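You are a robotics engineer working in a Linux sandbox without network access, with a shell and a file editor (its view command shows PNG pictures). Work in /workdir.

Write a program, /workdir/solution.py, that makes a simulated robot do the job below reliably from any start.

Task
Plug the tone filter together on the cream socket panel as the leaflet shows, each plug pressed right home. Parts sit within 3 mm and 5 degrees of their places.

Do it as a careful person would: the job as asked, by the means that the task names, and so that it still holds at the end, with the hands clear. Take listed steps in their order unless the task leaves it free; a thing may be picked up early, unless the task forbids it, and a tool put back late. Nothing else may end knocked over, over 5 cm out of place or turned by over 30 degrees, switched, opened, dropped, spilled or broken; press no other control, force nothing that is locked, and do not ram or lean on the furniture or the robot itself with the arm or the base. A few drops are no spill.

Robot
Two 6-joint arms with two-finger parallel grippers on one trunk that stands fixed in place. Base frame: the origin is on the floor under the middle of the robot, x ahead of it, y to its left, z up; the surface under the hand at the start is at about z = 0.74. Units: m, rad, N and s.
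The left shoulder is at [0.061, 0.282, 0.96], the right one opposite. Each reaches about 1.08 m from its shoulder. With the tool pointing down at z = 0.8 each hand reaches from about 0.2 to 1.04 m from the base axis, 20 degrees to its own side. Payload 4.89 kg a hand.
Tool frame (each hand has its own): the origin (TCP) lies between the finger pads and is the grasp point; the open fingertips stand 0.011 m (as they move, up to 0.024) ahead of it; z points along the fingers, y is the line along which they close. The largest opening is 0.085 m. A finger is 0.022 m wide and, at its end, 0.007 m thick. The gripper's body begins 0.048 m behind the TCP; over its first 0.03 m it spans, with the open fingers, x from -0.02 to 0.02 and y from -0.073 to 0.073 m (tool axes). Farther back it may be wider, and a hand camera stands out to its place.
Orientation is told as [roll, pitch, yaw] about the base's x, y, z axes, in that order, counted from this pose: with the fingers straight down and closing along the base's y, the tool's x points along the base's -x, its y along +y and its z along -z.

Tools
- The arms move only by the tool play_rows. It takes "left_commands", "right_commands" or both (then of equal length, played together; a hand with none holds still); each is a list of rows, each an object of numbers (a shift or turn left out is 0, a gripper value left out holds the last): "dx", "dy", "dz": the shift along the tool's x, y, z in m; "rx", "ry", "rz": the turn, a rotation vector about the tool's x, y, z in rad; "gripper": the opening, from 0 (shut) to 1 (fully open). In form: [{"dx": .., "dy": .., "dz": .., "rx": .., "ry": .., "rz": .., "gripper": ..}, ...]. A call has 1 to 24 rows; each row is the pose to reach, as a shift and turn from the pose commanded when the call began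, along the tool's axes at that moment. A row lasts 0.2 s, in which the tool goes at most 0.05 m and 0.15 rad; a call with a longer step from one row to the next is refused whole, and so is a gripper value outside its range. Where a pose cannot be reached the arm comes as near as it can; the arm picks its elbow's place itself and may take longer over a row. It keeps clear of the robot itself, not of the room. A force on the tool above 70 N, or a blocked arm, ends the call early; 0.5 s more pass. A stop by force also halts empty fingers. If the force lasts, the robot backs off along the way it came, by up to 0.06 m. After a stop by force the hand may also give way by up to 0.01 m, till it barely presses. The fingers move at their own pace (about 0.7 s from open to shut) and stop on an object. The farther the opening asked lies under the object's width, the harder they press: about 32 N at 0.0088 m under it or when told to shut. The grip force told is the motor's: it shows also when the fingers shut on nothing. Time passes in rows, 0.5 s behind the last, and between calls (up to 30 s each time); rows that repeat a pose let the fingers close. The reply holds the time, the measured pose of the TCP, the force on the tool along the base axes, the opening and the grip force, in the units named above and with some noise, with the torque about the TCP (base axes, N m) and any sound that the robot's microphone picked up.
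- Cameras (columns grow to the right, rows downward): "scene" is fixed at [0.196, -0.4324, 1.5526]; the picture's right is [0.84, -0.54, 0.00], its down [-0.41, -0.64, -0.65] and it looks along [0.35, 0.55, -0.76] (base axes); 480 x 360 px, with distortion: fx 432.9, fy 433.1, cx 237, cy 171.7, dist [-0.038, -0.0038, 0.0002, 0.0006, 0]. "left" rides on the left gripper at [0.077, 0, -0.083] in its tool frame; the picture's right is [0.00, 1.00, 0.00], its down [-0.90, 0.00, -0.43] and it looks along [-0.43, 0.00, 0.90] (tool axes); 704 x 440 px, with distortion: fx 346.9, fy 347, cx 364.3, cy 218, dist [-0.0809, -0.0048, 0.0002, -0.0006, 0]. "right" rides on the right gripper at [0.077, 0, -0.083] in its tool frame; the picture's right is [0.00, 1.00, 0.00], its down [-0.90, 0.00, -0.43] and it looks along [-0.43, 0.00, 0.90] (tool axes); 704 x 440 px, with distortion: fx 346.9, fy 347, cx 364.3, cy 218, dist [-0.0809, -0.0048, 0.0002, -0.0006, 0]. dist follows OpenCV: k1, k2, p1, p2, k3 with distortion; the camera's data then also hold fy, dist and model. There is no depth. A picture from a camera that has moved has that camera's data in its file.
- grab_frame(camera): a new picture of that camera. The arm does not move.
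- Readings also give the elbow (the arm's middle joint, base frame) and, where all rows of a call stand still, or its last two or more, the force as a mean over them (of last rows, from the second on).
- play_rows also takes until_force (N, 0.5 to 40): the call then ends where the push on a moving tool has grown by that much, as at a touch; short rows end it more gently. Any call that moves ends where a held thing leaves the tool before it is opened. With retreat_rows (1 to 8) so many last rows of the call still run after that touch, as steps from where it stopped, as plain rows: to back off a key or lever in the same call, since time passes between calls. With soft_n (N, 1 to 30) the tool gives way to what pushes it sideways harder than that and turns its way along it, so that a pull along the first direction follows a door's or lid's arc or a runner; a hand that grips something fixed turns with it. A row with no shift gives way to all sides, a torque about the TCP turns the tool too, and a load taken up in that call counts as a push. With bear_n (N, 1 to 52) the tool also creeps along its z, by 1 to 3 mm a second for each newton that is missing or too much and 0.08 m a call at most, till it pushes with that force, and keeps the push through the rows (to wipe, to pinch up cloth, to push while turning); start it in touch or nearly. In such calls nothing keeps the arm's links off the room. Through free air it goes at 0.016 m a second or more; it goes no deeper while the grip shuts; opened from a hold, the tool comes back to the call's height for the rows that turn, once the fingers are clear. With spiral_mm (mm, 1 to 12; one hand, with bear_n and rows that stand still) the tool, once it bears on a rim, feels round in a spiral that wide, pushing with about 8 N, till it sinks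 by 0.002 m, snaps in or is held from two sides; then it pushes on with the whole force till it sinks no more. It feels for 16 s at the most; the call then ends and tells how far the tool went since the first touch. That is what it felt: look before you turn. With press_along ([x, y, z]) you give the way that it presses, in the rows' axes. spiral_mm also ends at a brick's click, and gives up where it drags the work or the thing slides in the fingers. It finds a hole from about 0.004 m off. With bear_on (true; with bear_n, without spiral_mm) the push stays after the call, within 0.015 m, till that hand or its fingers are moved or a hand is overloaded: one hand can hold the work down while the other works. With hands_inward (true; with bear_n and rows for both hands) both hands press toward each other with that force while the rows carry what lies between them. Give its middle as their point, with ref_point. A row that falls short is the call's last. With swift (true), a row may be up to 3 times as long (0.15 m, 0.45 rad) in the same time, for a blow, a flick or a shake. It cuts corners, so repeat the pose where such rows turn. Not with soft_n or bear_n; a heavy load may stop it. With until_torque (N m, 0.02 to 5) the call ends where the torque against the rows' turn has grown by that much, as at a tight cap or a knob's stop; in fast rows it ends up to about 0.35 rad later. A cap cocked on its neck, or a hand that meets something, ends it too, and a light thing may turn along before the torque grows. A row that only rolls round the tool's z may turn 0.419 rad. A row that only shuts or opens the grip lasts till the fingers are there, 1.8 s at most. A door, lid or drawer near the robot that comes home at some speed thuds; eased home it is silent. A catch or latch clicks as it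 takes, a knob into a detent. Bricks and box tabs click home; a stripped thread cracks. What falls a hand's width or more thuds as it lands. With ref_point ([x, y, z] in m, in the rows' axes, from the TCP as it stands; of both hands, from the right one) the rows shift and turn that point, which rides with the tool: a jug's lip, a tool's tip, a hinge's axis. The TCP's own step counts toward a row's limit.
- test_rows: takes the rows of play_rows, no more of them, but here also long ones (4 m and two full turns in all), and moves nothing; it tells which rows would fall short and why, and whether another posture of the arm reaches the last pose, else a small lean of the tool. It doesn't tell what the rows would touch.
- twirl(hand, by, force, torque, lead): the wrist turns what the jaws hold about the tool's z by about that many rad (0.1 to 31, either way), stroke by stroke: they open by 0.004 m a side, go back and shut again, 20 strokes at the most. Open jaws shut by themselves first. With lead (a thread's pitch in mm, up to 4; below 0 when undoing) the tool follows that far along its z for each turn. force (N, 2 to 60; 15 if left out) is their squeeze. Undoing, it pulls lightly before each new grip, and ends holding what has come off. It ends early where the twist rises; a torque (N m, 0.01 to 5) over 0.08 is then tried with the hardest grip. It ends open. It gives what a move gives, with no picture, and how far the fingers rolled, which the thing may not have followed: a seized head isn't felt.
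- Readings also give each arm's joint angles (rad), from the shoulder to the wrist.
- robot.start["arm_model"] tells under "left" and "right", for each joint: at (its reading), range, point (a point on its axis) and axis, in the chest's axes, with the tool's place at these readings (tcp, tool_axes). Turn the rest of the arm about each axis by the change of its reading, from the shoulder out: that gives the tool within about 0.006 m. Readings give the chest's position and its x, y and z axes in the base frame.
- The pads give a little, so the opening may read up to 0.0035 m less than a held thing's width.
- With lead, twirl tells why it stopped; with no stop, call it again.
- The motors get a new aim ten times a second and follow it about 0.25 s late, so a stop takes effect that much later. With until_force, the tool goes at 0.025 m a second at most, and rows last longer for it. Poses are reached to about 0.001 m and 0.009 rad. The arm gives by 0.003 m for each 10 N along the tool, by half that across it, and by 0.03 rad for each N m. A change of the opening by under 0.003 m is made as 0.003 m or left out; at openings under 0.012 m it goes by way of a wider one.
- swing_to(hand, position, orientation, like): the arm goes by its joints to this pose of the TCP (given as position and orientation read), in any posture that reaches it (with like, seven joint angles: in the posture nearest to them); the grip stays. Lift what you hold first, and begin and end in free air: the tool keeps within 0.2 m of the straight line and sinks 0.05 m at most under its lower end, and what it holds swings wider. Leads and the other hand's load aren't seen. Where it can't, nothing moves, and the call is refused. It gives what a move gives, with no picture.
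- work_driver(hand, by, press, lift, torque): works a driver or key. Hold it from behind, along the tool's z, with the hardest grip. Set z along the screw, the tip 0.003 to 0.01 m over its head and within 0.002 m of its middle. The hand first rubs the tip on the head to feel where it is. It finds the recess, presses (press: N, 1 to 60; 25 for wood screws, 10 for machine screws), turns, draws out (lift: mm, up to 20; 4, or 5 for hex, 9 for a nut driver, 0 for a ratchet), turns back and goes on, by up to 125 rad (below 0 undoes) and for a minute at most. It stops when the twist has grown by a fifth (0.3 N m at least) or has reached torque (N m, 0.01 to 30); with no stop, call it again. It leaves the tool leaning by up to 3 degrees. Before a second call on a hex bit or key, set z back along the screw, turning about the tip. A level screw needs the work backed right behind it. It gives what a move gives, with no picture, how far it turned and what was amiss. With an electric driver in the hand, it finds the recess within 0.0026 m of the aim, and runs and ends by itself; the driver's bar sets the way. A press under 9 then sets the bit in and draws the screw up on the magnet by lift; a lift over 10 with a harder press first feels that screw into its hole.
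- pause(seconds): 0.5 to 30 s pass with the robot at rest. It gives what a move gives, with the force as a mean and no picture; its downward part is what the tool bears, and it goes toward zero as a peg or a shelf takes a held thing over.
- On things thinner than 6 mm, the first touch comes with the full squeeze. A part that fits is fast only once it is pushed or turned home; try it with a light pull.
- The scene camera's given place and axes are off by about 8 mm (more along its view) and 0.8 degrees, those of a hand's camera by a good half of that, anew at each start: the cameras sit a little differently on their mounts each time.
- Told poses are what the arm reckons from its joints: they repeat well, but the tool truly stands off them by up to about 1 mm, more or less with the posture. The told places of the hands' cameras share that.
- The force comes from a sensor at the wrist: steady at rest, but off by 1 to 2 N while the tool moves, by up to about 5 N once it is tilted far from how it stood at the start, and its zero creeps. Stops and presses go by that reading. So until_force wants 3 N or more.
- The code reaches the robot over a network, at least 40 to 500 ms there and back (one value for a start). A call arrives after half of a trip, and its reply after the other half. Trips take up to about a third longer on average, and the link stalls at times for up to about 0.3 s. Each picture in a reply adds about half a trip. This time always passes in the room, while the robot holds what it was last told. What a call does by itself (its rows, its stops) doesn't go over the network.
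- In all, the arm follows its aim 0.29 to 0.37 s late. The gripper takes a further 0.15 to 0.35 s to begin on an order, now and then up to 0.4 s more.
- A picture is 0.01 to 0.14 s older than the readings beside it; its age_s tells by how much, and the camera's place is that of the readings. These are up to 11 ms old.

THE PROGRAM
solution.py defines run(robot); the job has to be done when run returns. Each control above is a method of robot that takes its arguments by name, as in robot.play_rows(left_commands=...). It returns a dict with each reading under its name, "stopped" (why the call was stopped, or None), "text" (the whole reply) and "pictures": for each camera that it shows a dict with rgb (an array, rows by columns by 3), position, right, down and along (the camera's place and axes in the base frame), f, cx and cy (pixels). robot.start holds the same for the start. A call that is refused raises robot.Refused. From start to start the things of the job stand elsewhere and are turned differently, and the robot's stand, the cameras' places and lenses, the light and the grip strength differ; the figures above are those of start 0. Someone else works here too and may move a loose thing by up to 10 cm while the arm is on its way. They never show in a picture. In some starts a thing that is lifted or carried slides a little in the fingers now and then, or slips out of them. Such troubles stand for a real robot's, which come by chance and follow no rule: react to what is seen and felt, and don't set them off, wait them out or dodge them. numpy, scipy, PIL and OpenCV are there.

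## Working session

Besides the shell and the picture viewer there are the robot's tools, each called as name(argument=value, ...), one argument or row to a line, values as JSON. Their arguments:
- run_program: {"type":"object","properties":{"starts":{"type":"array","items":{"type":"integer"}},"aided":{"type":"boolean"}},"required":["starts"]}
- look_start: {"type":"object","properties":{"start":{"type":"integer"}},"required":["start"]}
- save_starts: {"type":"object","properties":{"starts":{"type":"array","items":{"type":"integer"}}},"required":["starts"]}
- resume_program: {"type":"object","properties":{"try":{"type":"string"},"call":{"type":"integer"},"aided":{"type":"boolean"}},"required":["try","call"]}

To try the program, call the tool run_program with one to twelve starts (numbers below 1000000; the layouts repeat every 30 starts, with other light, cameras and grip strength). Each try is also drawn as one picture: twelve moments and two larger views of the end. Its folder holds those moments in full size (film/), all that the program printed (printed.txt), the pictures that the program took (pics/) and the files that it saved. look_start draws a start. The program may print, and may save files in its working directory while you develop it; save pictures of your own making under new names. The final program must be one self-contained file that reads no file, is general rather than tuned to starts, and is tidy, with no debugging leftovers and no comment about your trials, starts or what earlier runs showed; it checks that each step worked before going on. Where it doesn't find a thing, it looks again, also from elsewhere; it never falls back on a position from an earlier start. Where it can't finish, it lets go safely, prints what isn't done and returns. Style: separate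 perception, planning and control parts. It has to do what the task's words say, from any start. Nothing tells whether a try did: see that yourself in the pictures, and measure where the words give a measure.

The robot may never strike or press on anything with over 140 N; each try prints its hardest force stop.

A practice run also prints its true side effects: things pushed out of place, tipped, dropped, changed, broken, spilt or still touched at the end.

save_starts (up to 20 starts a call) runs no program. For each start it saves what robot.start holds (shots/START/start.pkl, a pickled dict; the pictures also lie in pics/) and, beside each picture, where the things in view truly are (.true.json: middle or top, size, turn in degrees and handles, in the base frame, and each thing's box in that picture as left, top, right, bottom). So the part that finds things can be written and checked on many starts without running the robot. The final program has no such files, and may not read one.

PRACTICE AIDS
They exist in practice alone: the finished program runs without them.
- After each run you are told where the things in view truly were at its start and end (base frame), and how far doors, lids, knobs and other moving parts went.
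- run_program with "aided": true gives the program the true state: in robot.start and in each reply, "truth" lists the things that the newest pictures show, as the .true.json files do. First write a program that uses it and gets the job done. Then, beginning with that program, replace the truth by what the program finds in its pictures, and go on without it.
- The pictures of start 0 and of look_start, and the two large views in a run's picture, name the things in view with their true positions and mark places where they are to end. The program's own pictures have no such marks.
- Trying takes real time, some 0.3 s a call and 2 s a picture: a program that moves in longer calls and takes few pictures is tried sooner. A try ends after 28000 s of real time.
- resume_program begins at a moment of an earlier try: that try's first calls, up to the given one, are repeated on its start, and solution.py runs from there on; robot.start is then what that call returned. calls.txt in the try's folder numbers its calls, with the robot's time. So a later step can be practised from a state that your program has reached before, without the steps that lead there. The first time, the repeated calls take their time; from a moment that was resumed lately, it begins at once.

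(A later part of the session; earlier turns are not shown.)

```bash
cd /workdir; cat src/e_held.py src/f_leaflet.py src/g_scene.py src/h_plan.py
```

```text
def step_strength(profile, width):
    """How sharply the colour changes at each place along a line of samples, from 0 to 1."""
    size = np.linalg.norm(ndimage.gaussian_filter1d(profile, width, axis=0, order=1), axis=1) * width
    return size / (size + 12)


def plug_in_hand(view, colour, guess, tipping=0.45):
    """The pose of a held plug in the tool's frame, and how much of it shows its colour.

    The pads leave it free only to slide and tip in the tool's x-z plane. The camera lies in that plane, so the
    body's edges across it show as steps of colour at certain bearings.
    """
    eye = apply(inverse(view.tool), view.eye)
    corners = lattice(*[(-1, 1)] * 3) * (BODY - EDGE_ROUNDING) @ guess[:3, :3].T
    half = corners[:, 1].max() + EDGE_ROUNDING
    section = corners[corners[:, 1] > 0] @ [1j, 0, 1]
    middle = (guess[:3, 3] - eye) @ [1j, 0, 1]

    bearings = np.angle(middle) + np.arange(-0.4, 0.4, 0.001)
    fan = eye * [1, 0, 1] + (abs(middle) + 0.005) * np.stack([np.sin(bearings), 0 * bearings, np.cos(bearings)], -1)
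    strip = view.sample(view.rgb, apply(view.tool, fan[:, None] + np.linspace(0.0015 - half, half - 0.0015, 13)[:, None] * Y))
    own = tinted(strip, colour, 0.8 * np.median(view.rgb.max(2)))
    inside = own.mean(1) > 0.25
    profile = np.nanmedian(np.where((own | ~inside[:, None])[..., None], strip, np.nan), axis=1)
    steps = step_strength(ndimage.median_filter(profile, (31, 1)), 3.5)
    share = np.cumsum(inside) * 0.001

    def coloured(begin, end):
        return (np.interp(end, bearings, share) - np.interp(begin, bearings, share)) / (end - begin)

    def scores(trials):
        ends = middle + trials[:, :1] * 1j + trials[:, 1:2] + section * np.exp(1j * trials[:, 2:])
        angles = np.angle(ends)
        first, last = (angles - EDGE_ROUNDING / np.abs(ends)).min(1), (angles + EDGE_ROUNDING / np.abs(ends)).max(1)
        ridge = angles[np.arange(len(ends)), np.abs(ends).argmin(1)]
        shown = np.minimum(ridge - first, last - ridge) > 0.02
        edges = sum(weight * np.interp(angle, bearings, steps) for weight, angle in ((1, first), (1, last), (shown, ridge)))
        filling = coloured(first, last)
        spill = coloured(first - 0.03, first - 0.006) + coloured(last + 0.006, last + 0.03)
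        strain = np.log1p(((trials / [0.003, 0.004, 0.03]) ** 2).sum(1))
        return edges + 3 * filling - 0.3 * spill - 0.2 * strain, filling

    best = np.zeros(3)
    for reach in ([0.012, 0.014, tipping], [0.0008, 0.0008, tipping / 15]):
        trials = best + lattice(*[np.linspace(-1, 1, 57)] * 3) * reach
        merit, filled = scores(trials)
        best, filled = trials[merit.argmax()], filled[merit.argmax()]
    frame = pose(turn(best[2] * Y) @ guess[:3, :3], guess[:3, 3] * [1, 0, 1] + [best[0], 0, best[1]])
    return shifted(frame, sideways_offset(view, frame, half) * Y), filled


def sideways_offset(view, frame, half):
    """How far along the tool's y a held plug's near end shows from where the calibration would have it."""
    eye = apply(inverse(view.tool), view.eye)
    corners = Box(frame, BODY).corners() * [1, 0, 1]
    outer = corners[np.argmax(np.angle((corners - eye) @ [1j, 0, 1]))]
    rows = outer + np.linspace(0.001, 0.003, 5)[:, None] * unit((frame[:3, 3] - outer) * [1, 0, 1])
    across = np.arange(-half - 0.004, half + 0.004, 0.0001)
    steps = step_strength(view.sample(view.rgb, apply(view.tool, rows[:, None] + across[:, None] * Y)).mean(0), 4)
    shifts = np.arange(-0.002, 0.002, 0.00005)
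    return shifts[np.argmax(sum(np.interp(shifts + side, across, steps) for side in (-half, half)))]


# ======================================================================================================
# Perception: the leaflet and other things on the table
# ======================================================================================================

LEAFLET_HEIGHT, LEAFLET_LEAN = 0.31, 0.4


def find_leaflet(views, scene):
    """The leaflet as a leaning slab, from the line where its paper meets the blue mat behind the panel."""
    pitch = 0.002
    points = sheet(scene.panel @ pose(place=[0.215, 0.0, TABLE_TOP + 0.001]), (0.1, 0.34), pitch)
    feet = []
    for view in views:
        hue, saturation, value = hue_saturation_value(view.sample(cv2.GaussianBlur(view.rgb, (0, 0), 1), points))
        seen = view.sees(points, scene.kit)
        mat = seen & (hue > 190) & (hue < 216) & (saturation > 0.25)
        if mat.any():
            paper = seen & (saturation < 0.2) & (value > np.median(value[mat]))
            feet.append(points[4:-4][mat[:-8] & mat[1:-7] & paper[7:-1] & paper[8:] & ~mat[4:-4] & mat[3:-5]])
    feet = np.vstack(feet or [np.zeros((0, 3))])
    best = (0, None, None)
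    for yaw in np.radians(np.arange(-20, 20.1, 1)):
        axes = turn(yaw * Z) @ scene.panel[:3, :3]
        depths = np.sort(feet @ axes[:, 0])
        counts = np.searchsorted(depths, depths + 0.006) - np.arange(len(depths))
        if len(counts) and counts.max() > best[0]:
            best = (counts.max(), axes, depths[counts.argmax()] + 0.003)
    count, axes, depth = best
    if count < 50:
        return None
    along = (feet @ axes[:, 1])[np.abs(feet @ axes[:, 0] - depth) < 0.005]
    foot = pose(axes @ turn(LEAFLET_LEAN * Y), axes @ [depth, 0.0, TABLE_TOP])
    return Box.spanning([0.0, along.min() - 0.01, 0.0], [0.03, along.max() + 0.01, LEAFLET_HEIGHT], foot)


def dark_quadrangles(view):
    """The corners (top left, top right, bottom right, bottom left) of dark four-sided prints on bright paper."""
    grey = cv2.GaussianBlur(view.grey, (0, 0), 1.5)
    left, up = (np.array([view.frame[:3, 0] @ way, view.frame[:3, 1] @ way]) for way in (Y, Z))
    for share in (0.8, 0.72, 0.64, 0.88):
        mask = cv2.morphologyEx((grey < share * np.percentile(grey, 92)).astype(np.uint8), cv2.MORPH_OPEN, np.ones((7, 7)))
        for contour in cv2.findContours(mask, cv2.RETR_LIST, cv2.CHAIN_APPROX_NONE)[0]:
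            if 3000 < cv2.contourArea(contour) < 60000:
                outline = contour[:, 0].astype(np.float32)
                yield outline[[np.argmax(outline @ (a * unit(left) + b * unit(up))) for a, b in ((1, 1), (-1, 1), (-1, -1), (1, -1))]]


def read_plan(view):
    """The colour for each seat, from the leaflet's picture of the finished panel seen from above."""
    corners = (PANEL_HALF * [[1, 1], [1, -1], [-1, -1], [-1, 1]]).astype(np.float32)
    face = lattice(np.linspace(-0.012, 0.012, 13), np.linspace(-0.006, 0.006, 7), [0.0])
    bare = lattice(np.linspace(-0.06, 0.025, 18), 0.0475 - 0.057 * np.arange(3), [0.0])
    for quadrangle in dark_quadrangles(view):
        mapping = cv2.getPerspectiveTransform(corners, quadrangle)

        def printed(points):
            return bilinear(view.rgb, cv2.perspectiveTransform(points[None, :, :2], mapping)[0])

        ground = printed(bare)
        level = np.median(ground.max(1))
        shares = np.array([[tinted(printed(apply(seat, face)), colour, level).mean() for colour in COLOURS] for seat in SEATS])
        ranked = np.sort(shares, axis=1)
        smudged = max(tinted(ground, colour, level).mean() for colour in COLOURS)
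        if smudged < 0.05 and (ranked[:, -1] > 0.35).all() and (ranked[:, -1] > 2 * ranked[:, -2]).all():
            return [COLOURS[k] for k in shares.argmax(1)]
    return None


def find_clutter(views, scene, place):
    """Points that stand for cloth or wood lying on the table near a place."""
    points = sheet(pose(place=[place[0], place[1], TABLE_TOP + 0.004]), (0.08, 0.08), 0.004).reshape(-1, 3)
    known = [Box(box.frame, box.half + 0.003) for box in scene.obstacles()]
    warm = plain = np.zeros(len(points), int)
    for view in views:
        hue, saturation, _ = hue_saturation_value(view.sample(view.rgb, points))
        seen, foreign = view.sees(points, known), (hue < 65) & (saturation > 0.35)
        warm, plain = warm + (seen & foreign), plain + (seen & ~foreign)
    return np.vstack([points[(warm >= 2) & (plain == 0)] + rise * Z for rise in (0.0, 0.012, 0.024)])


# ======================================================================================================
# Planning
# ======================================================================================================


@dataclass
class Scene:
    """What the robot knows of the table. The world's frame is the panel's as it was first found."""
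    panel: np.ndarray = field(default_factory=pose)
    leaflet: Box = None
    loose: list = field(default_factory=list)
    seated: dict = field(default_factory=dict)
    clutter: np.ndarray = field(default_factory=lambda: np.zeros((0, 3)))

    @property
    def kit(self):
        return moved(KIT_BOXES, self.panel)

    @property
    def fixed(self):
        return self.kit + ([self.leaflet] if self.leaflet else [])

    def obstacles(self, without=None):
        plugs = [plug for plug in [*self.loose, *self.seated.values()] if plug is not without]
        return self.fixed + [box for plug in plugs for box in plug.boxes]

    def seat(self, index):
        return self.panel @ SEATS[index]

    def is_racked(self, plug):
        return standing_in(plug.frame, [self.panel @ holder for holder in SLOTS + SEATS]) is not None and plug.frame[2, 2] < 0


SPIN_LIMIT, LEAN_LIMIT = np.radians(115), np.radians(52)
CROSSING_LIMIT = 0.22
WIDTH, LENGTH = 0, 2
SPANS = {WIDTH: (-BODY[0], BODY[0]), LENGTH: (-BODY[2], PIN_TIP)}
FREE_SPOTS = [(x, y) for x in (-0.2, -0.23) for y in (0.0, 0.06, -0.06, 0.12, -0.12)]


@dataclass
class Grasp:
    hold: np.ndarray  # the plug's pose in the tool's frame
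    width: float  # what lies between the pads
    opening: float  # how far they stand apart on the way in and out
    merit: float = 0.0

    def tool(self, plug_frame):
        return plug_frame @ inverse(self.hold)


TOP_GRASP = Grasp(pose(place=[0.0, 0.0, 0.0155]), 2 * BODY[1], 0.031)


class Reach:
    """Tells which tool poses an arm can take, with room to spare in its joints."""

    def __init__(self, side, start, calibration):
        model = start["arm_model"][side]
        self.side, self.calibration = side, calibration
        self.chest = pose(np.transpose(start["chest axes"]), start["chest position"])
        self.rest, self.pivots, self.axes = (np.array(model[key], float) for key in ("at", "point", "axis"))
        self.tool = pose(axes_from(model["tool_axes"][0], model["tool_axes"][2]), model["tcp"])
        spare = np.array([0.1, 0.1, 0.0, 0.3, 0.1, 0.1, 0.1])
        self.low, self.high = np.transpose(model["range"]) + [spare, -spare]

    def forward(self, joints):
        frame, pivots, axes = pose(), [], []
        for rotation, pivot, axis in zip(turn(self.axes * (joints - self.rest)[:, None]), self.pivots, self.axes):
            pivots.append(apply(frame, pivot))
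            axes.append(frame[:3, :3] @ axis)
            frame = frame @ pose(rotation, pivot - rotation @ pivot)
        frame = frame @ self.tool
        return frame, np.hstack([np.cross(axes, frame[:3, 3] - np.array(pivots)), 0.3 * np.array(axes)]).T

    def crossing(self, place):
        """How far a place lies on the other arm's side of the robot."""
        return -OUTWARD[self.side] * apply(self.calibration.world, place)[1]

    def allows(self, tool):
        spin, lean = spin_and_lean(tool[:3, :3])
        if abs(spin) > SPIN_LIMIT or np.linalg.norm(lean) > LEAN_LIMIT + 0.3 or self.crossing(tool[:3, 3]) > CROSSING_LIMIT:
            return False
        goal, joints = inverse(self.chest) @ self.calibration.world @ tool, self.rest
        for _ in range(25):
            frame, jacobian = self.forward(joints)
            error = np.append(goal[:3, 3] - frame[:3, 3], 0.3 * turn_vector(goal[:3, :3] @ frame[:3, :3].T))
            if np.linalg.norm(error) < 0.0005:
                return True
            step = jacobian.T @ np.linalg.solve(jacobian @ jacobian.T + 1e-4 * np.eye(6), error)
            joints = np.clip(joints + step * min(1.0, 0.4 / np.abs(step).max()), self.low, self.high)
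        return False


@lru_cache(maxsize=64)
def hand_points(opening):
    """Points all over a hand, close together near the fingertips."""
    fingers = finger_boxes(opening)
    return np.vstack([box.surface(pitch) for boxes, pitch in ((fingers[:4], 0.004), (fingers[4:], 0.01), (HAND_BOXES, 0.025))
                      for box in boxes])


def hand_boxes(tool, opening):
    return moved(finger_boxes(opening) + HAND_BOXES, tool)


def hand_gap(tool, opening, obstacles, hold=None):
    """The least distance from a hand, and from the plug it holds, to the obstacles."""
    points = hand_points(round(opening, 3))
    if hold is not None:
        points = np.vstack([points, apply(hold, PLUG_CORNERS)])
    near = [box for box in obstacles if box.distance(tool[:3, 3]) < 0.35]
    return clearance(near, apply(tool, points)).min() if near else 1.0


def between(start, goal, stride=0.045):
    """Poses on the straight way to the goal, each one row's step from the last."""
    (spin, lean), (last_spin, last_lean) = spin_and_lean(start[:3, :3]), spin_and_lean(goal[:3, :3])
    way = goal[:3, 3] - start[:3, 3]
    turning = abs(last_spin - spin) + np.linalg.norm(last_lean - lean)
    count = max(1, int(np.ceil(max(np.linalg.norm(way) / stride, turning / 0.135))))
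    return [pose(tool_axes(spin + share * (last_spin - spin), lean + share * (last_lean - lean)), start[:3, 3] + share * way)
            for share in np.arange(1, count + 1) / count]


def plan_travel(reach, start, goal, opening, hold, obstacles):
    """Corner poses of a free way to the goal: straight if that is clear, else up, across and down."""
    ends = min(hand_gap(tool, opening, obstacles, hold) for tool in (start, goal))
    best = (-np.inf, [goal])
    for height in (-1.0, 0.07, 0.1, 0.14, 0.19, 0.25):
        corners = [shifted(tool, max(0.0, height - tool[2, 3]) * Z) for tool in (start, goal)]
        across = between(*corners, stride=0.025)
        gap = min(hand_gap(tool, opening, obstacles, hold) for tool in across)
        if gap > best[0] and all(reach.allows(tool) for tool in across[::-4]):
            best = (gap, [*corners, goal])
            if gap >= min(0.02, ends - 0.001):
                break
    return best[1]


def plan_viewpoint(reach, tool, obstacles):
    """The pose nearest to the wanted one, drawn back toward the robot, that is free and within reach."""
    for retreat in np.arange(0.0, 0.2, 0.01):
        for inward in (0.0, 0.6):
            option = shifted(tool, retreat * np.array([-1.0, inward * OUTWARD[reach.side], 0.0]))
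            if hand_gap(option, FULL_OPENING, obstacles) > 0.02 and reach.allows(option):
                return option
    return None


def aimed_at(target, distance, spin, lean):
    """The tool pose whose camera has the target at that distance, in the part of the picture free of fingers."""
    axes = tool_axes(spin, lean)
    return pose(axes, target - axes @ apply(CAMERA_MOUNT, distance * unit([0.0, -0.15, 1.0])))


def from_above(reach, frame, rise):
    """The plug's frame, or the same turned end for end, whichever the arm can serve by the top grasp."""
    options = [frame, frame @ pose(turn(np.pi * Z))]
    options.sort(key=lambda option: abs(spin_and_lean(option[:3, :3])[0] + 0.5 * OUTWARD[reach.side]))
    for option in options:
        if all(reach.allows(shifted(TOP_GRASP.tool(option), height * Z)) for height in (0.0, rise)):
            return option
    return None


def pad_cover(holds, axis):
    """For each hold, the share of the gripped face that lies on the pad; zero if the pad would miss the pins."""
    low, high = SPANS[axis]
    tip = fingertip(high - low)

    def on_pad(points, margin):
        local = np.einsum("hij,pj->hpi", holds[:, :3, :3], points) + holds[:, None, :3, 3]
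        return (np.abs(local[..., 0]) < PAD_HALF_WIDTH - margin) & (local[..., 2] < tip - margin)

    face = np.insert(lattice(*[np.linspace(-0.9, 0.9, 9)] * 2), axis, -1, axis=1) * BODY
    cover = on_pad(face, 0.0).mean(1)
    if axis == LENGTH:
        cover *= on_pad(np.array([[-PIN_OFFSET, 0, PIN_TIP], [PIN_OFFSET, 0, PIN_TIP]]), 0.003).any(1)
    return cover


def best_grasp(plug, axis, axes, scene):
    """The best way to close on one of the plug's axes with the tool turned like this, if there is room."""
    low, high = SPANS[axis]
    width = high - low
    middle = pose(axes, plug.place + plug.frame[:3, axis] * (low + high) / 2)
    offsets = lattice(np.arange(-0.008, 0.0081, 0.002), [0.0], np.arange(-0.002, 0.0141, 0.0015) - fingertip(width))
    holds = np.array([inverse(middle @ pose(place=offset)) @ plug.frame for offset in offsets])
    cover = pad_cover(holds, axis)
    offsets, holds, cover = offsets[cover > 0.25], holds[cover > 0.25], cover[cover > 0.25]
    if not len(offsets):
        return None
    obstacles = [box for box in scene.obstacles(without=plug) if box.distance(plug.place) < 0.25]

    def room(opening):
        points = hand_points(round(opening, 3))
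        points = points[clearance(obstacles, apply(middle, points + offsets.mean(0))) < 0.022]
        gaps = clearance(obstacles, apply(middle, points + offsets[:, None])).min(1, initial=0.004)
        if len(scene.clutter):
            clutter = apply(inverse(middle), scene.clutter[np.linalg.norm(scene.clutter - plug.place, axis=1) < 0.06])
            gaps = np.minimum(gaps, clearance(finger_boxes(opening), clutter - offsets[:, None]).min(1, initial=0.004))
        return gaps

    shut, best = room(width), None
    for spare in (0.016, 0.01, 0.006):
        gaps = np.minimum(shut, room(width + spare))
        merits = np.where(gaps > 0.001, np.minimum(cover, 0.65) + 70 * gaps + 15 * spare - 5 * np.abs(offsets[:, 0]), -np.inf)
        if merits.max() > (best.merit if best else -np.inf):
            best = Grasp(holds[merits.argmax()], width, width + spare, merits.max())
    return best


def side_grasps(reach, plug, scene, closing_axes, tilts):
    """Grasps across the plug's width or length that are free and within reach, best first."""
    grasps = []
    for axis, sign, tilt in itertools.product(closing_axes, (1, -1), np.radians(tilts)):
        closing = sign * plug.frame[:3, axis]
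        if abs(closing[2]) > np.sin(LEAN_LIMIT):
            continue
        along = turn(tilt * closing) @ unit(closing[2] * closing - Z)
        axes = axes_from(np.cross(closing, along), along)
        spin, lean = spin_and_lean(axes)
        if abs(spin) < SPIN_LIMIT and np.linalg.norm(lean) < LEAN_LIMIT:
            grasp = best_grasp(plug, axis, axes, scene)
            if grasp and all(reach.allows(tool) for tool in (grasp.tool(plug.frame), poised(grasp.tool(plug.frame)))):
                grasp.merit -= 0.3 * abs(tilt) + 0.03 * abs(spin) + 0.15 * (axis == LENGTH)
                grasps.append(grasp)
    return sorted(grasps, key=lambda grasp: -grasp.merit)


def poised(tool, distance=0.05):
    """The pose from which the tool goes straight in."""
    return tool @ pose(place=-distance * Z)


def taking_pose(plug_frame):
    options = [TOP_GRASP.tool(plug_frame @ pose(turn(angle * Z))) for angle in (0.0, np.pi)]
    return min(options, key=lambda tool: abs(spin_and_lean(tool[:3, :3])[0]))


def plan_meeting(giver, taker, grasp, scene, plug):
    """Where the giver shows a plug, held by its width, so that the taker can take it from the top."""
    def basis(down, inward):
        return np.column_stack([unit(down), unit(inward), np.cross(unit(down), unit(inward))])

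    approach = grasp.hold[2, :3]
    axes = basis(-Z, -OUTWARD[giver.side] * Y) @ basis(approach + Z, approach - Z).T
    obstacles = scene.obstacles(without=plug)
    for height in (0.025, 0.05, 0.08):
        frame = pose(axes, apply(scene.panel, [*FREE_SPOTS[0], height]))
        giving, taking = grasp.tool(frame), taking_pose(frame)
        if hand_gap(taking, TOP_GRASP.opening, hand_boxes(giving, grasp.width)) < 0.002:
            return None
        if all(hand_gap(tool, 0.05, obstacles) > 0.015 and reach.allows(tool) and reach.allows(poised(tool, 0.07))
               for reach, tool in ((giver, giving), (taker, taking))):
            return giving
    return None


def free_spot(scene, plug):
    """A place on the mat in front of the panel that no other plug is near."""
    spots = [apply(scene.panel, [x, y, TABLE_TOP]) for x, y in FREE_SPOTS]
    return max(spots, key=lambda spot: min([0.085] + [np.linalg.norm(other.place - spot) for other in scene.loose if other is not plug]))


def plan_laying(reach, grasp, scene, plug):
    """The tool pose in which a held plug lies flat on a free spot."""
    spot = free_spot(scene, plug) + BODY[1] * Z
    tools = [grasp.tool(pose(turn(yaw * Z) @ axes_from(X, sign * Y), spot))
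             for sign in (1, -1) for yaw in np.radians(np.arange(0, 360, 30))]
    for tool in sorted(tools, key=lambda tool: abs(spin_and_lean(tool[:3, :3])[0])):
        tool = shifted(tool, max(0.0, -hand_gap(tool, grasp.width, scene.kit[:1])) * Z)
        if (np.linalg.norm(spin_and_lean(tool[:3, :3])[1]) < LEAN_LIMIT and reach.allows(tool)
                and hand_gap(tool, grasp.opening, scene.obstacles(without=plug)[1:]) > 0.004):
            return tool
    return None


def routes(reaches, plug, seat, scene):
    """Ways to get a plug to a seat as (effort, way, side that picks it up), easiest first.

    "carry": one hand takes it from the top and plugs it in. "pass": one hand lifts it by its width and the other
    takes it over. "lay": a hand first lays it flat in front of the panel.
    """
    frame, racked = scene.seat(seat), scene.is_racked(plug)
    plugging = {side: max(0.0, reach.crossing(frame[:3, 3])) for side, reach in reaches.items()
                if from_above(reach, frame, 0.07) is not None}
    found = []
    for side, reach in reaches.items():
        if reach.allows(pose(tool_axes(), plug.place + 0.02 * Z)):
            effort = 2 * max(0.0, reach.crossing(plug.place))
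            if racked and side in plugging:
                found.append((1 + effort + plugging[side], "carry", side))
            if not racked and abs(plug.frame[2, 1]) > 0.6 and OTHER[side] in plugging:
                found.append((2 + effort + plugging[OTHER[side]], "pass", side))
            found.append((4 + effort + 2 * racked, "lay", side))
    return sorted(found)


def choose_plug(reaches, seat, open_seats, colour, scene):
    """The plug for this seat, such that all open seats of its colour are served with the least effort."""
    plugs = [plug for plug in scene.loose if plug.colour == colour]
    if not plugs:
        return None
    efforts = np.array([[(routes(reaches, plug, other, scene) or [(50,)])[0][0] for plug in plugs] for other in open_seats])
    on_panel = [(np.abs(apply(inverse(scene.panel), plug.place)[:2]) < PANEL_HALF).all() for plug in plugs]
    efforts[open_seats.index(seat)] -= 100 + 10 * np.array(on_panel)
    return plugs[dict(zip(*linear_sum_assignment(efforts)))[open_seats.index(seat)]]
```

```bash
cd /workdir; cat src/i_control.py src/j_job.py
```

```text
# ======================================================================================================
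# Control
# ======================================================================================================

ROW_KEYS = ("dx", "dy", "dz", "rx", "ry", "rz")
ROWS_PER_CALL = 24


class Setback(Exception):
    """A step did not work; the job can go on after a new look."""


def told_pose(readings, side):
    axes = Rotation.from_euler("xyz", readings[f"{side}_orientation"]).as_matrix() @ TOOL_DOWN
    return pose(axes, readings[f"{side}_position"])


def apart(first, second):
    """How far two poses differ, with a turn counted as the way that it moves a point 0.1 m off its axis."""
    step = inverse(first) @ second
    return np.linalg.norm(step[:3, 3]) + 0.1 * np.linalg.norm(turn_vector(step[:3, :3]))


class Arm:
    """One arm with its gripper and camera. Every move starts from the measured pose, so errors do not add up."""

    def __init__(self, robot, readings, side):
        self.robot, self.readings, self.side = robot, readings, side
        self.calibration = Calibration(pose(place=[0.65, 0.0, TABLE_HEIGHT - TABLE_TOP]))
        self.reach = Reach(side, robot.start, self.calibration)
        self.grasp = None

    @property
    def pose(self):
        return inverse(self.calibration.world) @ told_pose(self.readings, self.side)

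    @property
    def opening(self):
        return self.readings[f"{self.side}_gripper_width"]

    def look(self):
        picture = self.robot.grab_frame(camera=self.side)["pictures"][self.side]
        return View(picture, told_pose(self.readings, self.side), self.opening, self.calibration)

    def wait(self, seconds):
        self.readings.update(self.robot.pause(seconds=seconds))

    def play(self, poses, opening=None, **options):
        """Run one call's worth of rows."""
        back = inverse(self.pose)
        rows = []
        for step in (back @ tool for tool in poses):
            rows.append(dict(zip(ROW_KEYS, map(float, [*step[:3, 3], *turn_vector(step[:3, :3])]))))
            if opening is not None:
                rows[-1]["gripper"] = float(np.clip(opening / FULL_OPENING, 0.0, 1.0))
        try:
            reply = self.robot.play_rows(**{f"{self.side}_commands": rows}, **options)
        except self.robot.Refused as refusal:
            raise Setback(f"the {self.side} arm refused a move: {refusal}") from refusal
        self.readings.update(reply)
        return reply

    def holds(self, width):
        return -0.005 < self.opening - width < 0.004

    def check_grip(self, reply):
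        if self.grasp and reply["stopped"] and self.holds(self.grasp.width) and "force" not in reply["stopped"]:
            self.wait(1.0)
        if self.grasp and self.opening < self.grasp.width - 0.005:
            self.grasp = None
            raise Setback(f"the plug slipped out of the {self.side} hand")

    def move(self, corners, opening=None):
        """Go through the corner poses in free air."""
        corners = list(corners)
        for _ in range(len(corners) + 4):
            poses, done, last = [], 0, self.pose
            for corner in corners:
                leg = between(last, corner) + [corner] if corner is corners[-1] or apart(last, corner) > 0.002 else []
                poses += leg
                done += len(poses) <= ROWS_PER_CALL
                last = corner
            reply = self.play(poses[:ROWS_PER_CALL], opening)
            self.check_grip(reply)
            if reply["stopped"]:
                raise Setback(f"the {self.side} arm was stopped: {reply['stopped']}")
            if done == len(corners) and apart(self.pose, last) < 0.004:
                return
            corners = corners[min(done, len(corners) - 1):]
        raise Setback(f"the {self.side} arm did not get to its goal")

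    def rise(self, height, opening=None):
        self.move([shifted(self.pose, height * Z)], opening)

    def feel(self, start, goal, force, stride):
        """Go from the start, which is at hand, straight to the goal or till the push has grown by the force."""
        reply = self.play([start, *between(start, goal, stride)][:ROWS_PER_CALL], until_force=force)
        self.check_grip(reply)
        return reply

    def wiggle_in(self, force):
        """Bear on the held plug and feel round till its pins sink."""
        reply = self.play([self.pose] * 2, bear_n=force, spiral_mm=4)
        self.check_grip(reply)
        return reply

    def shut_on(self, grasp):
        self.play([self.pose], 0.0)
        if not self.holds(grasp.width):
            self.wait(0.7)
        if not self.holds(grasp.width):
            self.play([self.pose], grasp.opening)
            raise Setback(f"the {self.side} hand did not close on the plug")
        self.grasp = grasp

    def let_go(self, opening):
        self.grasp = None
        self.play([self.pose], opening)


# ======================================================================================================
# The job
# ======================================================================================================

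PARK = np.array([0.42, 0.48, 1.0])
LOOKOUTS = [(0.6, 0.0, 1.04), (0.7, 0.0, 1.06), (0.5, 0.0, 1.06), (0.6, 0.15, 1.08), (0.6, -0.15, 1.08)]
SURVEY_SPOTS = [(0.07, 0.17), (0.07, 0.31), (-0.1, 0.29), (-0.1, 0.11)]
CLOSE_VIEWS = [(0.07, 0.085, 0.12), (0.07, -0.085, 0.12), (-0.03, 0.0, 0.11)]
PIN_LENGTH = PIN_TIP - BODY[2]
TOUCH_FORCE, PRESS_FORCE = 7.0, 26.0
TRIES_PER_SEAT = 8


class GiveUp(Exception):
    """The job cannot be finished."""


class Job:
    def __init__(self, robot):
        readings = dict(robot.start)
        self.arms = {side: Arm(robot, readings, side) for side in SIDES}
        self.reaches = {side: arm.reach for side, arm in self.arms.items()}
        self.scene = Scene()
        self.plan = None
        self.parked = set()
        self.surveys = 0

    # ---- getting about

    def travel(self, arm, goal, opening=None, beside_other=False):
        """Go to a pose by a free way; the other arm makes room unless the two are to work together."""
        other = self.arms[OTHER[arm.side]]
        if not beside_other:
            self.park(other)
        self.parked.discard(arm.side)
        obstacles = self.scene.obstacles() + hand_boxes(other.pose, other.opening)
        hold = arm.grasp.hold if arm.grasp else None
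        arm.move(plan_travel(arm.reach, arm.pose, goal, max(arm.opening, opening or 0.0), hold, obstacles), opening)

    def park(self, arm):
        if arm.side not in self.parked:
            goal = inverse(arm.calibration.world) @ pose(tool_axes(), PARK * [1, OUTWARD[arm.side], 1])
            self.travel(arm, goal, beside_other=True)
            self.parked.add(arm.side)

    def look_from(self, arm, tools):
        """Pictures from these poses, or from as near to them as the arm can get."""
        views = []
        for tool in tools:
            tool = plan_viewpoint(arm.reach, tool, self.scene.obstacles())
            if tool is not None:
                self.travel(arm, tool, None if arm.grasp else FULL_OPENING)
                views.append(arm.look())
        return views

    # ---- finding things

    def calibrate_arm(self, arm, lookouts):
        """Find the panel from one of the lookouts, then fit the camera to its sockets seen from several sides."""
        calibration, outward = arm.calibration, OUTWARD[arm.side]
        for place in lookouts:
            self.travel(arm, inverse(calibration.world) @ pose(tool_axes(0.0, (0.0, 0.15)), place), FULL_OPENING)
            view = arm.look()
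            panel = find_panel_outline(view, scales=np.arange(0.88, 1.125, 0.02))
            found = find_sockets(view, panel)
            if len(found) >= 12:
                break
        else:
            raise GiveUp(f"the {arm.side} camera did not find the panel")
        calibration.world = calibration.world @ panel
        sightings = [(view, found)]
        calibrate(calibration, sightings)
        for spin, lean in ((0.0, (0.0, -0.3)), (0.0, (0.0, 0.3)), (-1.5, (0.0, 0.0)), (-1.5, (-0.35, 0.0))):
            tool = aimed_at(np.zeros(3), 0.23, spin * outward, np.multiply(lean, [outward, 1.0]))
            for view in self.look_from(arm, [tool]):
                sightings.append((view, find_sockets(view, pose())))
                sightings = [(view, found) for view, found in sightings if len(found) >= 8]
                calibrate(calibration, sightings)
        views = [view for view, _ in sightings]
        if len(views) < 3 or calibrate(calibration, [(view, find_sockets(view, pose(), reach=0.002)) for view in views]) > 0.6:
            raise GiveUp(f"the {arm.side} camera could not be calibrated")
        balance_colours(calibration, views)
        return views

    def place_leaflet(self, arm, views):
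        for y in (0.0, 0.1, -0.1):
            views = views + self.look_from(arm, [pose(tool_axes(0.0, (0.0, -0.15)), [0.03, y, 0.22])])
            self.scene.leaflet = find_leaflet(views, self.scene)
            if self.scene.leaflet:
                return
        raise GiveUp("the leaflet was not found")

    def read_leaflet(self):
        leaflet = self.scene.leaflet
        for distance, across in itertools.product((0.24, 0.19, 0.3), (-0.6, 0.0, 0.6)):
            target = apply(leaflet.frame, leaflet.half * [-1.0, across, -0.6])
            arm = self.arms["right" if across <= 0 else "left"]
            for view in self.look_from(arm, [aimed_at(target, distance, 0.0, (0.0, -0.55))]):
                self.plan = read_plan(view)
                if self.plan:
                    return
        raise GiveUp("the leaflet could not be read")

    def note_plugs(self, views, low, high):
        """Replace what is known of the loose plugs within a level rectangle by what the views show."""
        scene = self.scene
        kept = [plug for plug in scene.loose if not ((plug.place[:2] > low) & (plug.place[:2] < high)).all()]
        found = find_plugs(views, scene, low, high, [*kept, *scene.seated.values()])
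        scene.loose = kept + found
        return found

    def survey(self, side):
        """Look for loose plugs over one half of the table, each time from somewhat different places."""
        outward = OUTWARD[side]
        offset = 0.03 * min(self.surveys // 2, 1) * np.array([np.cos(self.surveys), np.sin(self.surveys), 0.5])
        self.surveys += 1
        tools = [self.scene.panel @ pose(tool_axes(0.0, (0.0, 0.15)), [x, outward * y, 0.215] + offset) for x, y in SURVEY_SPOTS]
        middle = self.scene.panel[:2, 3] + [0.0, 0.23 * outward]
        self.note_plugs(self.look_from(self.arms[side], tools), middle - [0.3, 0.25], middle + [0.3, 0.25])

    def inspect(self, arm, plug):
        """Measure a loose plug and its surroundings from close by; gives the plug as it is found now."""
        views = self.look_from(arm, [pose(tool_axes(), plug.place + offset) for offset in CLOSE_VIEWS])
        found = [other for other in self.note_plugs(views, plug.place[:2] - 0.06, plug.place[:2] + 0.06) if other.colour == plug.colour]
        if not found:
            raise Setback(f"the {plug.colour} plug is no longer where it was")
        plug = min(found, key=lambda other: np.linalg.norm(other.place - plug.place))
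        self.scene.clutter = find_clutter(views, self.scene, plug.place)
        return plug

    def free_sockets(self):
        return [2 * seat + pin for seat in range(len(SEATS)) if seat not in self.scene.seated for pin in (0, 1)]

    def move_panel(self, panel):
        """Take note that the board has shifted, with all that stands on it."""
        scene = self.scene
        for plug in [*scene.seated.values(), *filter(scene.is_racked, scene.loose)]:
            plug.frame = panel @ inverse(scene.panel) @ plug.frame
        scene.panel = panel

    def find_panel_again(self, arm):
        scene = self.scene
        for offset in ([0.0, 0.0, 0.0], [-0.06, 0.06, 0.02], [-0.06, -0.06, 0.02]):
            for view in self.look_from(arm, [aimed_at(scene.panel[:3, 3] + offset + 0.04 * X, 0.33, 0.0, (0.0, 0.2))]):
                panel = find_panel_outline(view, scene.seated)
                found = find_sockets(view, panel, self.free_sockets(), reach=0.006)
                if 2 * len(found) >= max(len(self.free_sockets()), 1):
                    self.move_panel(fit_panel(view, panel, found))
                    return

    # ---- handling a plug

    def pick(self, arm, plug, frame, grasp):
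        tool = grasp.tool(frame)
        self.travel(arm, poised(tool), grasp.opening)
        if not plug.doubted and not still_there(arm.look(), plug, self.scene.obstacles(without=plug)):
            raise Setback(f"the {plug.colour} plug is not where it was")
        arm.feel(poised(tool), tool, TOUCH_FORCE, 0.005)
        if np.linalg.norm(arm.pose[:3, 3] - tool[:3, 3]) > 0.004:
            raise Setback(f"the {arm.side} hand met something on its way to the {plug.colour} plug")
        arm.shut_on(grasp)
        self.scene.loose.remove(plug)
        arm.rise(0.045)

    def measure_hold(self, arm, view, colour):
        hold, share = plug_in_hand(view, colour, arm.grasp.hold)
        if share < 0.75:
            raise Setback(f"the {colour} plug does not sit properly in the {arm.side} hand")
        if np.linalg.norm(turn_vector(hold[:3, :3] @ arm.grasp.hold[:3, :3].T)) < 0.06:
            hold = pose(arm.grasp.hold[:3, :3], hold[:3, 3])
        arm.grasp = Grasp(hold, arm.grasp.width, arm.grasp.opening)

    def hand_over(self, giver, colour, meeting):
        taker = self.arms[OTHER[giver.side]]
        self.travel(giver, meeting)
        self.travel(taker, poised(taking_pose(giver.pose @ giver.grasp.hold), 0.06), TOP_GRASP.opening, beside_other=True)
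        self.measure_hold(giver, giver.look(), colour)
        tool = taking_pose(giver.pose @ giver.grasp.hold)
        taker.move([poised(tool, 0.035)])
        taker.feel(poised(tool, 0.035), tool, TOUCH_FORCE, 0.005)
        if np.linalg.norm(taker.pose[:3, 3] - tool[:3, 3]) > 0.004:
            raise Setback("the hands met while passing the plug")
        taker.shut_on(TOP_GRASP)
        giver.let_go(giver.grasp.width + 0.016)
        giver.move([poised(giver.pose, 0.06)])
        self.park(giver)
        return taker

    def put_down(self, arm, tool):
        """Lower the held plug onto the mat and let go of it."""
        self.travel(arm, shifted(tool, 0.03 * Z))
        arm.feel(arm.pose, shifted(tool, -0.003 * Z), 4.0, 0.003)
        frame = arm.pose @ arm.grasp.hold
        arm.let_go(arm.grasp.width + 0.02)
        arm.rise(0.06)
        return frame

    def fetch(self, plug, seat):
        """Get the plug into a hand, pins down. Gives that arm, or None if the plug had to be laid flat first."""
        scene = self.scene
        options = routes(self.reaches, plug, seat, scene)
        if options and (options[0][1] != "carry" or plug.doubted):
            plug = self.inspect(self.arms[options[0][2]], plug)
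            options = routes(self.reaches, plug, seat, scene)
        for _, way, side in options:
            arm = self.arms[side]
            if way == "carry":
                frame = from_above(arm.reach, plug.frame, 0.05)
                if frame is not None:
                    self.pick(arm, plug, frame, TOP_GRASP)
                    return arm
            elif way == "pass":
                for grasp in side_grasps(arm.reach, plug, scene, [WIDTH], (0, 15, -15, 30, -30)):
                    meeting = plan_meeting(arm.reach, self.reaches[OTHER[side]], grasp, scene, plug)
                    if meeting is not None:
                        self.pick(arm, plug, plug.frame, grasp)
                        return self.hand_over(arm, plug.colour, meeting)
            else:
                for grasp in side_grasps(arm.reach, plug, scene, [WIDTH, LENGTH], (0, 22, -22, 45, -45)):
                    laying = plan_laying(arm.reach, grasp, scene, plug)
                    if laying is not None:
                        self.pick(arm, plug, plug.frame, grasp)
                        scene.loose.append(Plug(plug.colour, self.put_down(arm, laying)))
                        return None
        raise Setback(f"there is no room to take hold of the {plug.colour} plug")

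    def sight_seat(self, arm, colour, seat):
        """Hover over the seat and measure both it and the held plug in one picture; gives the plug's pose at home."""
        scene = self.scene
        for attempt, height in enumerate((0.066, 0.08, 0.066, 0.08)):
            if attempt == 2:
                self.find_panel_again(arm)
            home = from_above(arm.reach, scene.seat(seat), 0.07)
            if home is None:
                break
            self.travel(arm, shifted(TOP_GRASP.tool(home), height * Z))
            view = arm.look()
            self.measure_hold(arm, view, colour)
            wanted = sorted(self.free_sockets(), key=lambda socket: np.linalg.norm(SOCKETS[socket] - SEATS[seat][:3, 3]))
            hidden_by = scene.obstacles()[len(KIT_BOXES):] + [Box(view.tool @ arm.grasp.hold, BODY)]
            found = find_sockets(view, scene.panel, wanted[:10], hidden_by, reach=0.006)
            if 2 * seat in found and 2 * seat + 1 in found:
                panel = fit_panel(view, scene.panel, found)
                home = panel @ inverse(scene.panel) @ home
                if apart(panel, scene.panel) > 0.003:
                    self.move_panel(panel)
                return home
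        raise Setback("the sockets are not to be seen")

    def insert(self, arm, colour, seat):
        """Set the pins into their sockets and press the plug home."""
        for _ in range(3):
            home = self.sight_seat(arm, colour, seat)
            tool = arm.grasp.tool(home)
            above = shifted(tool, (PIN_LENGTH + 0.006) * Z)
            arm.move([above])
            replies = [arm.feel(above, shifted(tool, -0.004 * Z), TOUCH_FORCE, 0.002)]
            if arm.pose[2, 3] - tool[2, 3] > 0.6 * PIN_LENGTH:
                replies.append(arm.wiggle_in(PRESS_FORCE))
            if arm.pose[2, 3] - tool[2, 3] < 0.6 * PIN_LENGTH:
                replies.append(arm.feel(arm.pose, shifted(arm.pose, -0.026 * Z), PRESS_FORCE, 0.002))
                break
            arm.rise(0.03)
        else:
            raise Setback("the pins do not go into their sockets")
        snapped = any("snap" in reply["text"] for reply in replies)
        short = arm.pose[2, 3] - tool[2, 3]
        arm.let_go(TOP_GRASP.opening)
        arm.rise(0.05)
        self.scene.seated[seat] = Plug(colour, home)
        if not (snapped and abs(short) < 0.002) and not self.press_home(arm, home):
            del self.scene.seated[seat]
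            raise Setback(f"the {colour} plug did not go home")

    def press_home(self, arm, home):
        """Press on a plug's top with the shut fingertips; the height at which they stop tells whether it is home."""
        tool = home @ pose(place=-(BODY[2] + fingertip(0.0)) * Z)
        self.travel(arm, shifted(tool, 0.025 * Z), 0.0)
        arm.feel(shifted(tool, 0.025 * Z), shifted(tool, -0.014 * Z), PRESS_FORCE, 0.002)
        short = arm.pose[2, 3] - tool[2, 3]
        arm.rise(0.04)
        return abs(short) < 0.0025

    # ---- the whole

    def set_up(self):
        left, right = self.arms["left"], self.arms["right"]
        self.place_leaflet(left, self.calibrate_arm(left, LOOKOUTS))
        self.survey("left")
        right.calibration.world = left.calibration.world.copy()
        self.calibrate_arm(right, [left.calibration.world[:3, 3] + [0.0, 0.0, 0.25], *LOOKOUTS])
        self.read_leaflet()
        self.survey("right")

    def free_hands(self):
        """Back both hands out of wherever they are and put down what they hold."""
        for arm in sorted(self.arms.values(), key=lambda arm: arm.grasp is not None):
            if arm.side not in self.parked:
                if not arm.grasp:
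                    arm.move([poised(arm.pose, 0.04)])
                    self.park(arm)
                    continue
                arm.rise(0.04)
                tool = plan_laying(arm.reach, arm.grasp, self.scene, None)
                if tool is None:
                    tool = pose(tool_axes(), free_spot(self.scene, None))
                    tool = shifted(tool, -hand_gap(tool, arm.grasp.width, self.scene.kit[:1], arm.grasp.hold) * Z)
                self.put_down(arm, tool)

    def recover(self):
        for _ in range(3):
            try:
                self.free_hands()
                self.find_panel_again(self.arms["left"])
                for side in SIDES:
                    self.survey(side)
                return
            except Setback as setback:
                print(f"While recovering: {setback}.")
        raise GiveUp("the hands cannot be freed")

    def fill(self, seat):
        colour = self.plan[seat]
        for _ in range(TRIES_PER_SEAT):
            open_seats = [other for other in range(len(SEATS)) if self.plan[other] == colour and other not in self.scene.seated]
            try:
                plug = choose_plug(self.reaches, seat, open_seats, colour, self.scene)
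                if plug is None:
                    raise Setback(f"no {colour} plug is in sight")
                arm = self.fetch(plug, seat)
                if arm:
                    self.insert(arm, colour, seat)
                    return
            except Setback as setback:
                print(f"{seat_name(seat)}: {setback}; looking again.")
                self.recover()
        raise GiveUp(f"the {colour} plug could not be put in")

    def check_seated(self):
        """Look over the panel and forget the plugs that are not seen in their seats."""
        scene = self.scene
        arm = next((arm for arm in self.arms.values() if arm.side not in self.parked), self.arms["right"])
        unseen = set(scene.seated)
        for y in (0.0, 0.07, -0.07):
            for view in self.look_from(arm, [aimed_at(apply(scene.panel, [0.01, y, 0.0]), 0.22, 0.0, (0.0, 0.1))]):
                unseen -= {seat for seat in unseen if still_there(view, scene.seated[seat], scene.obstacles(without=scene.seated[seat]))}
            if not unseen:
                return
        for seat in unseen:
            print(f"{seat_name(seat)}: the plug is not seen in its seat.")
            del scene.seated[seat]
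        self.recover()

    def build(self):
        for row in range(len(ROW_NAMES)):
            for _ in range(3):
                missing = [seat for seat in range((row + 1) * ROW_LENGTH) if seat not in self.scene.seated]
                if not missing:
                    break
                for seat in missing:
                    self.fill(seat)
                self.check_seated()
            if len(self.scene.seated) < (row + 1) * ROW_LENGTH:
                raise GiveUp(f"the {ROW_NAMES[row]} row does not stay complete")

    def finish(self):
        try:
            if any(arm.grasp for arm in self.arms.values()):
                self.free_hands()
            for arm in self.arms.values():
                self.park(arm)
        except Setback as setback:
            print(f"While clearing the hands: {setback}.")
        missing = [seat_name(seat) for seat in range(len(SEATS)) if seat not in self.scene.seated]
        print(f"Not done: {'; '.join(missing)}." if missing else "All plugs are pressed home.")


def seat_name(seat):
    return f"{ROW_NAMES[seat // ROW_LENGTH]} row, place {seat % ROW_LENGTH + 1}"


def run(robot):
    job = Job(robot)
    try:
        job.set_up()
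        job.build()
    except (GiveUp, Setback) as reason:
        print(f"Stopping: {reason}.")
    job.finish()
```

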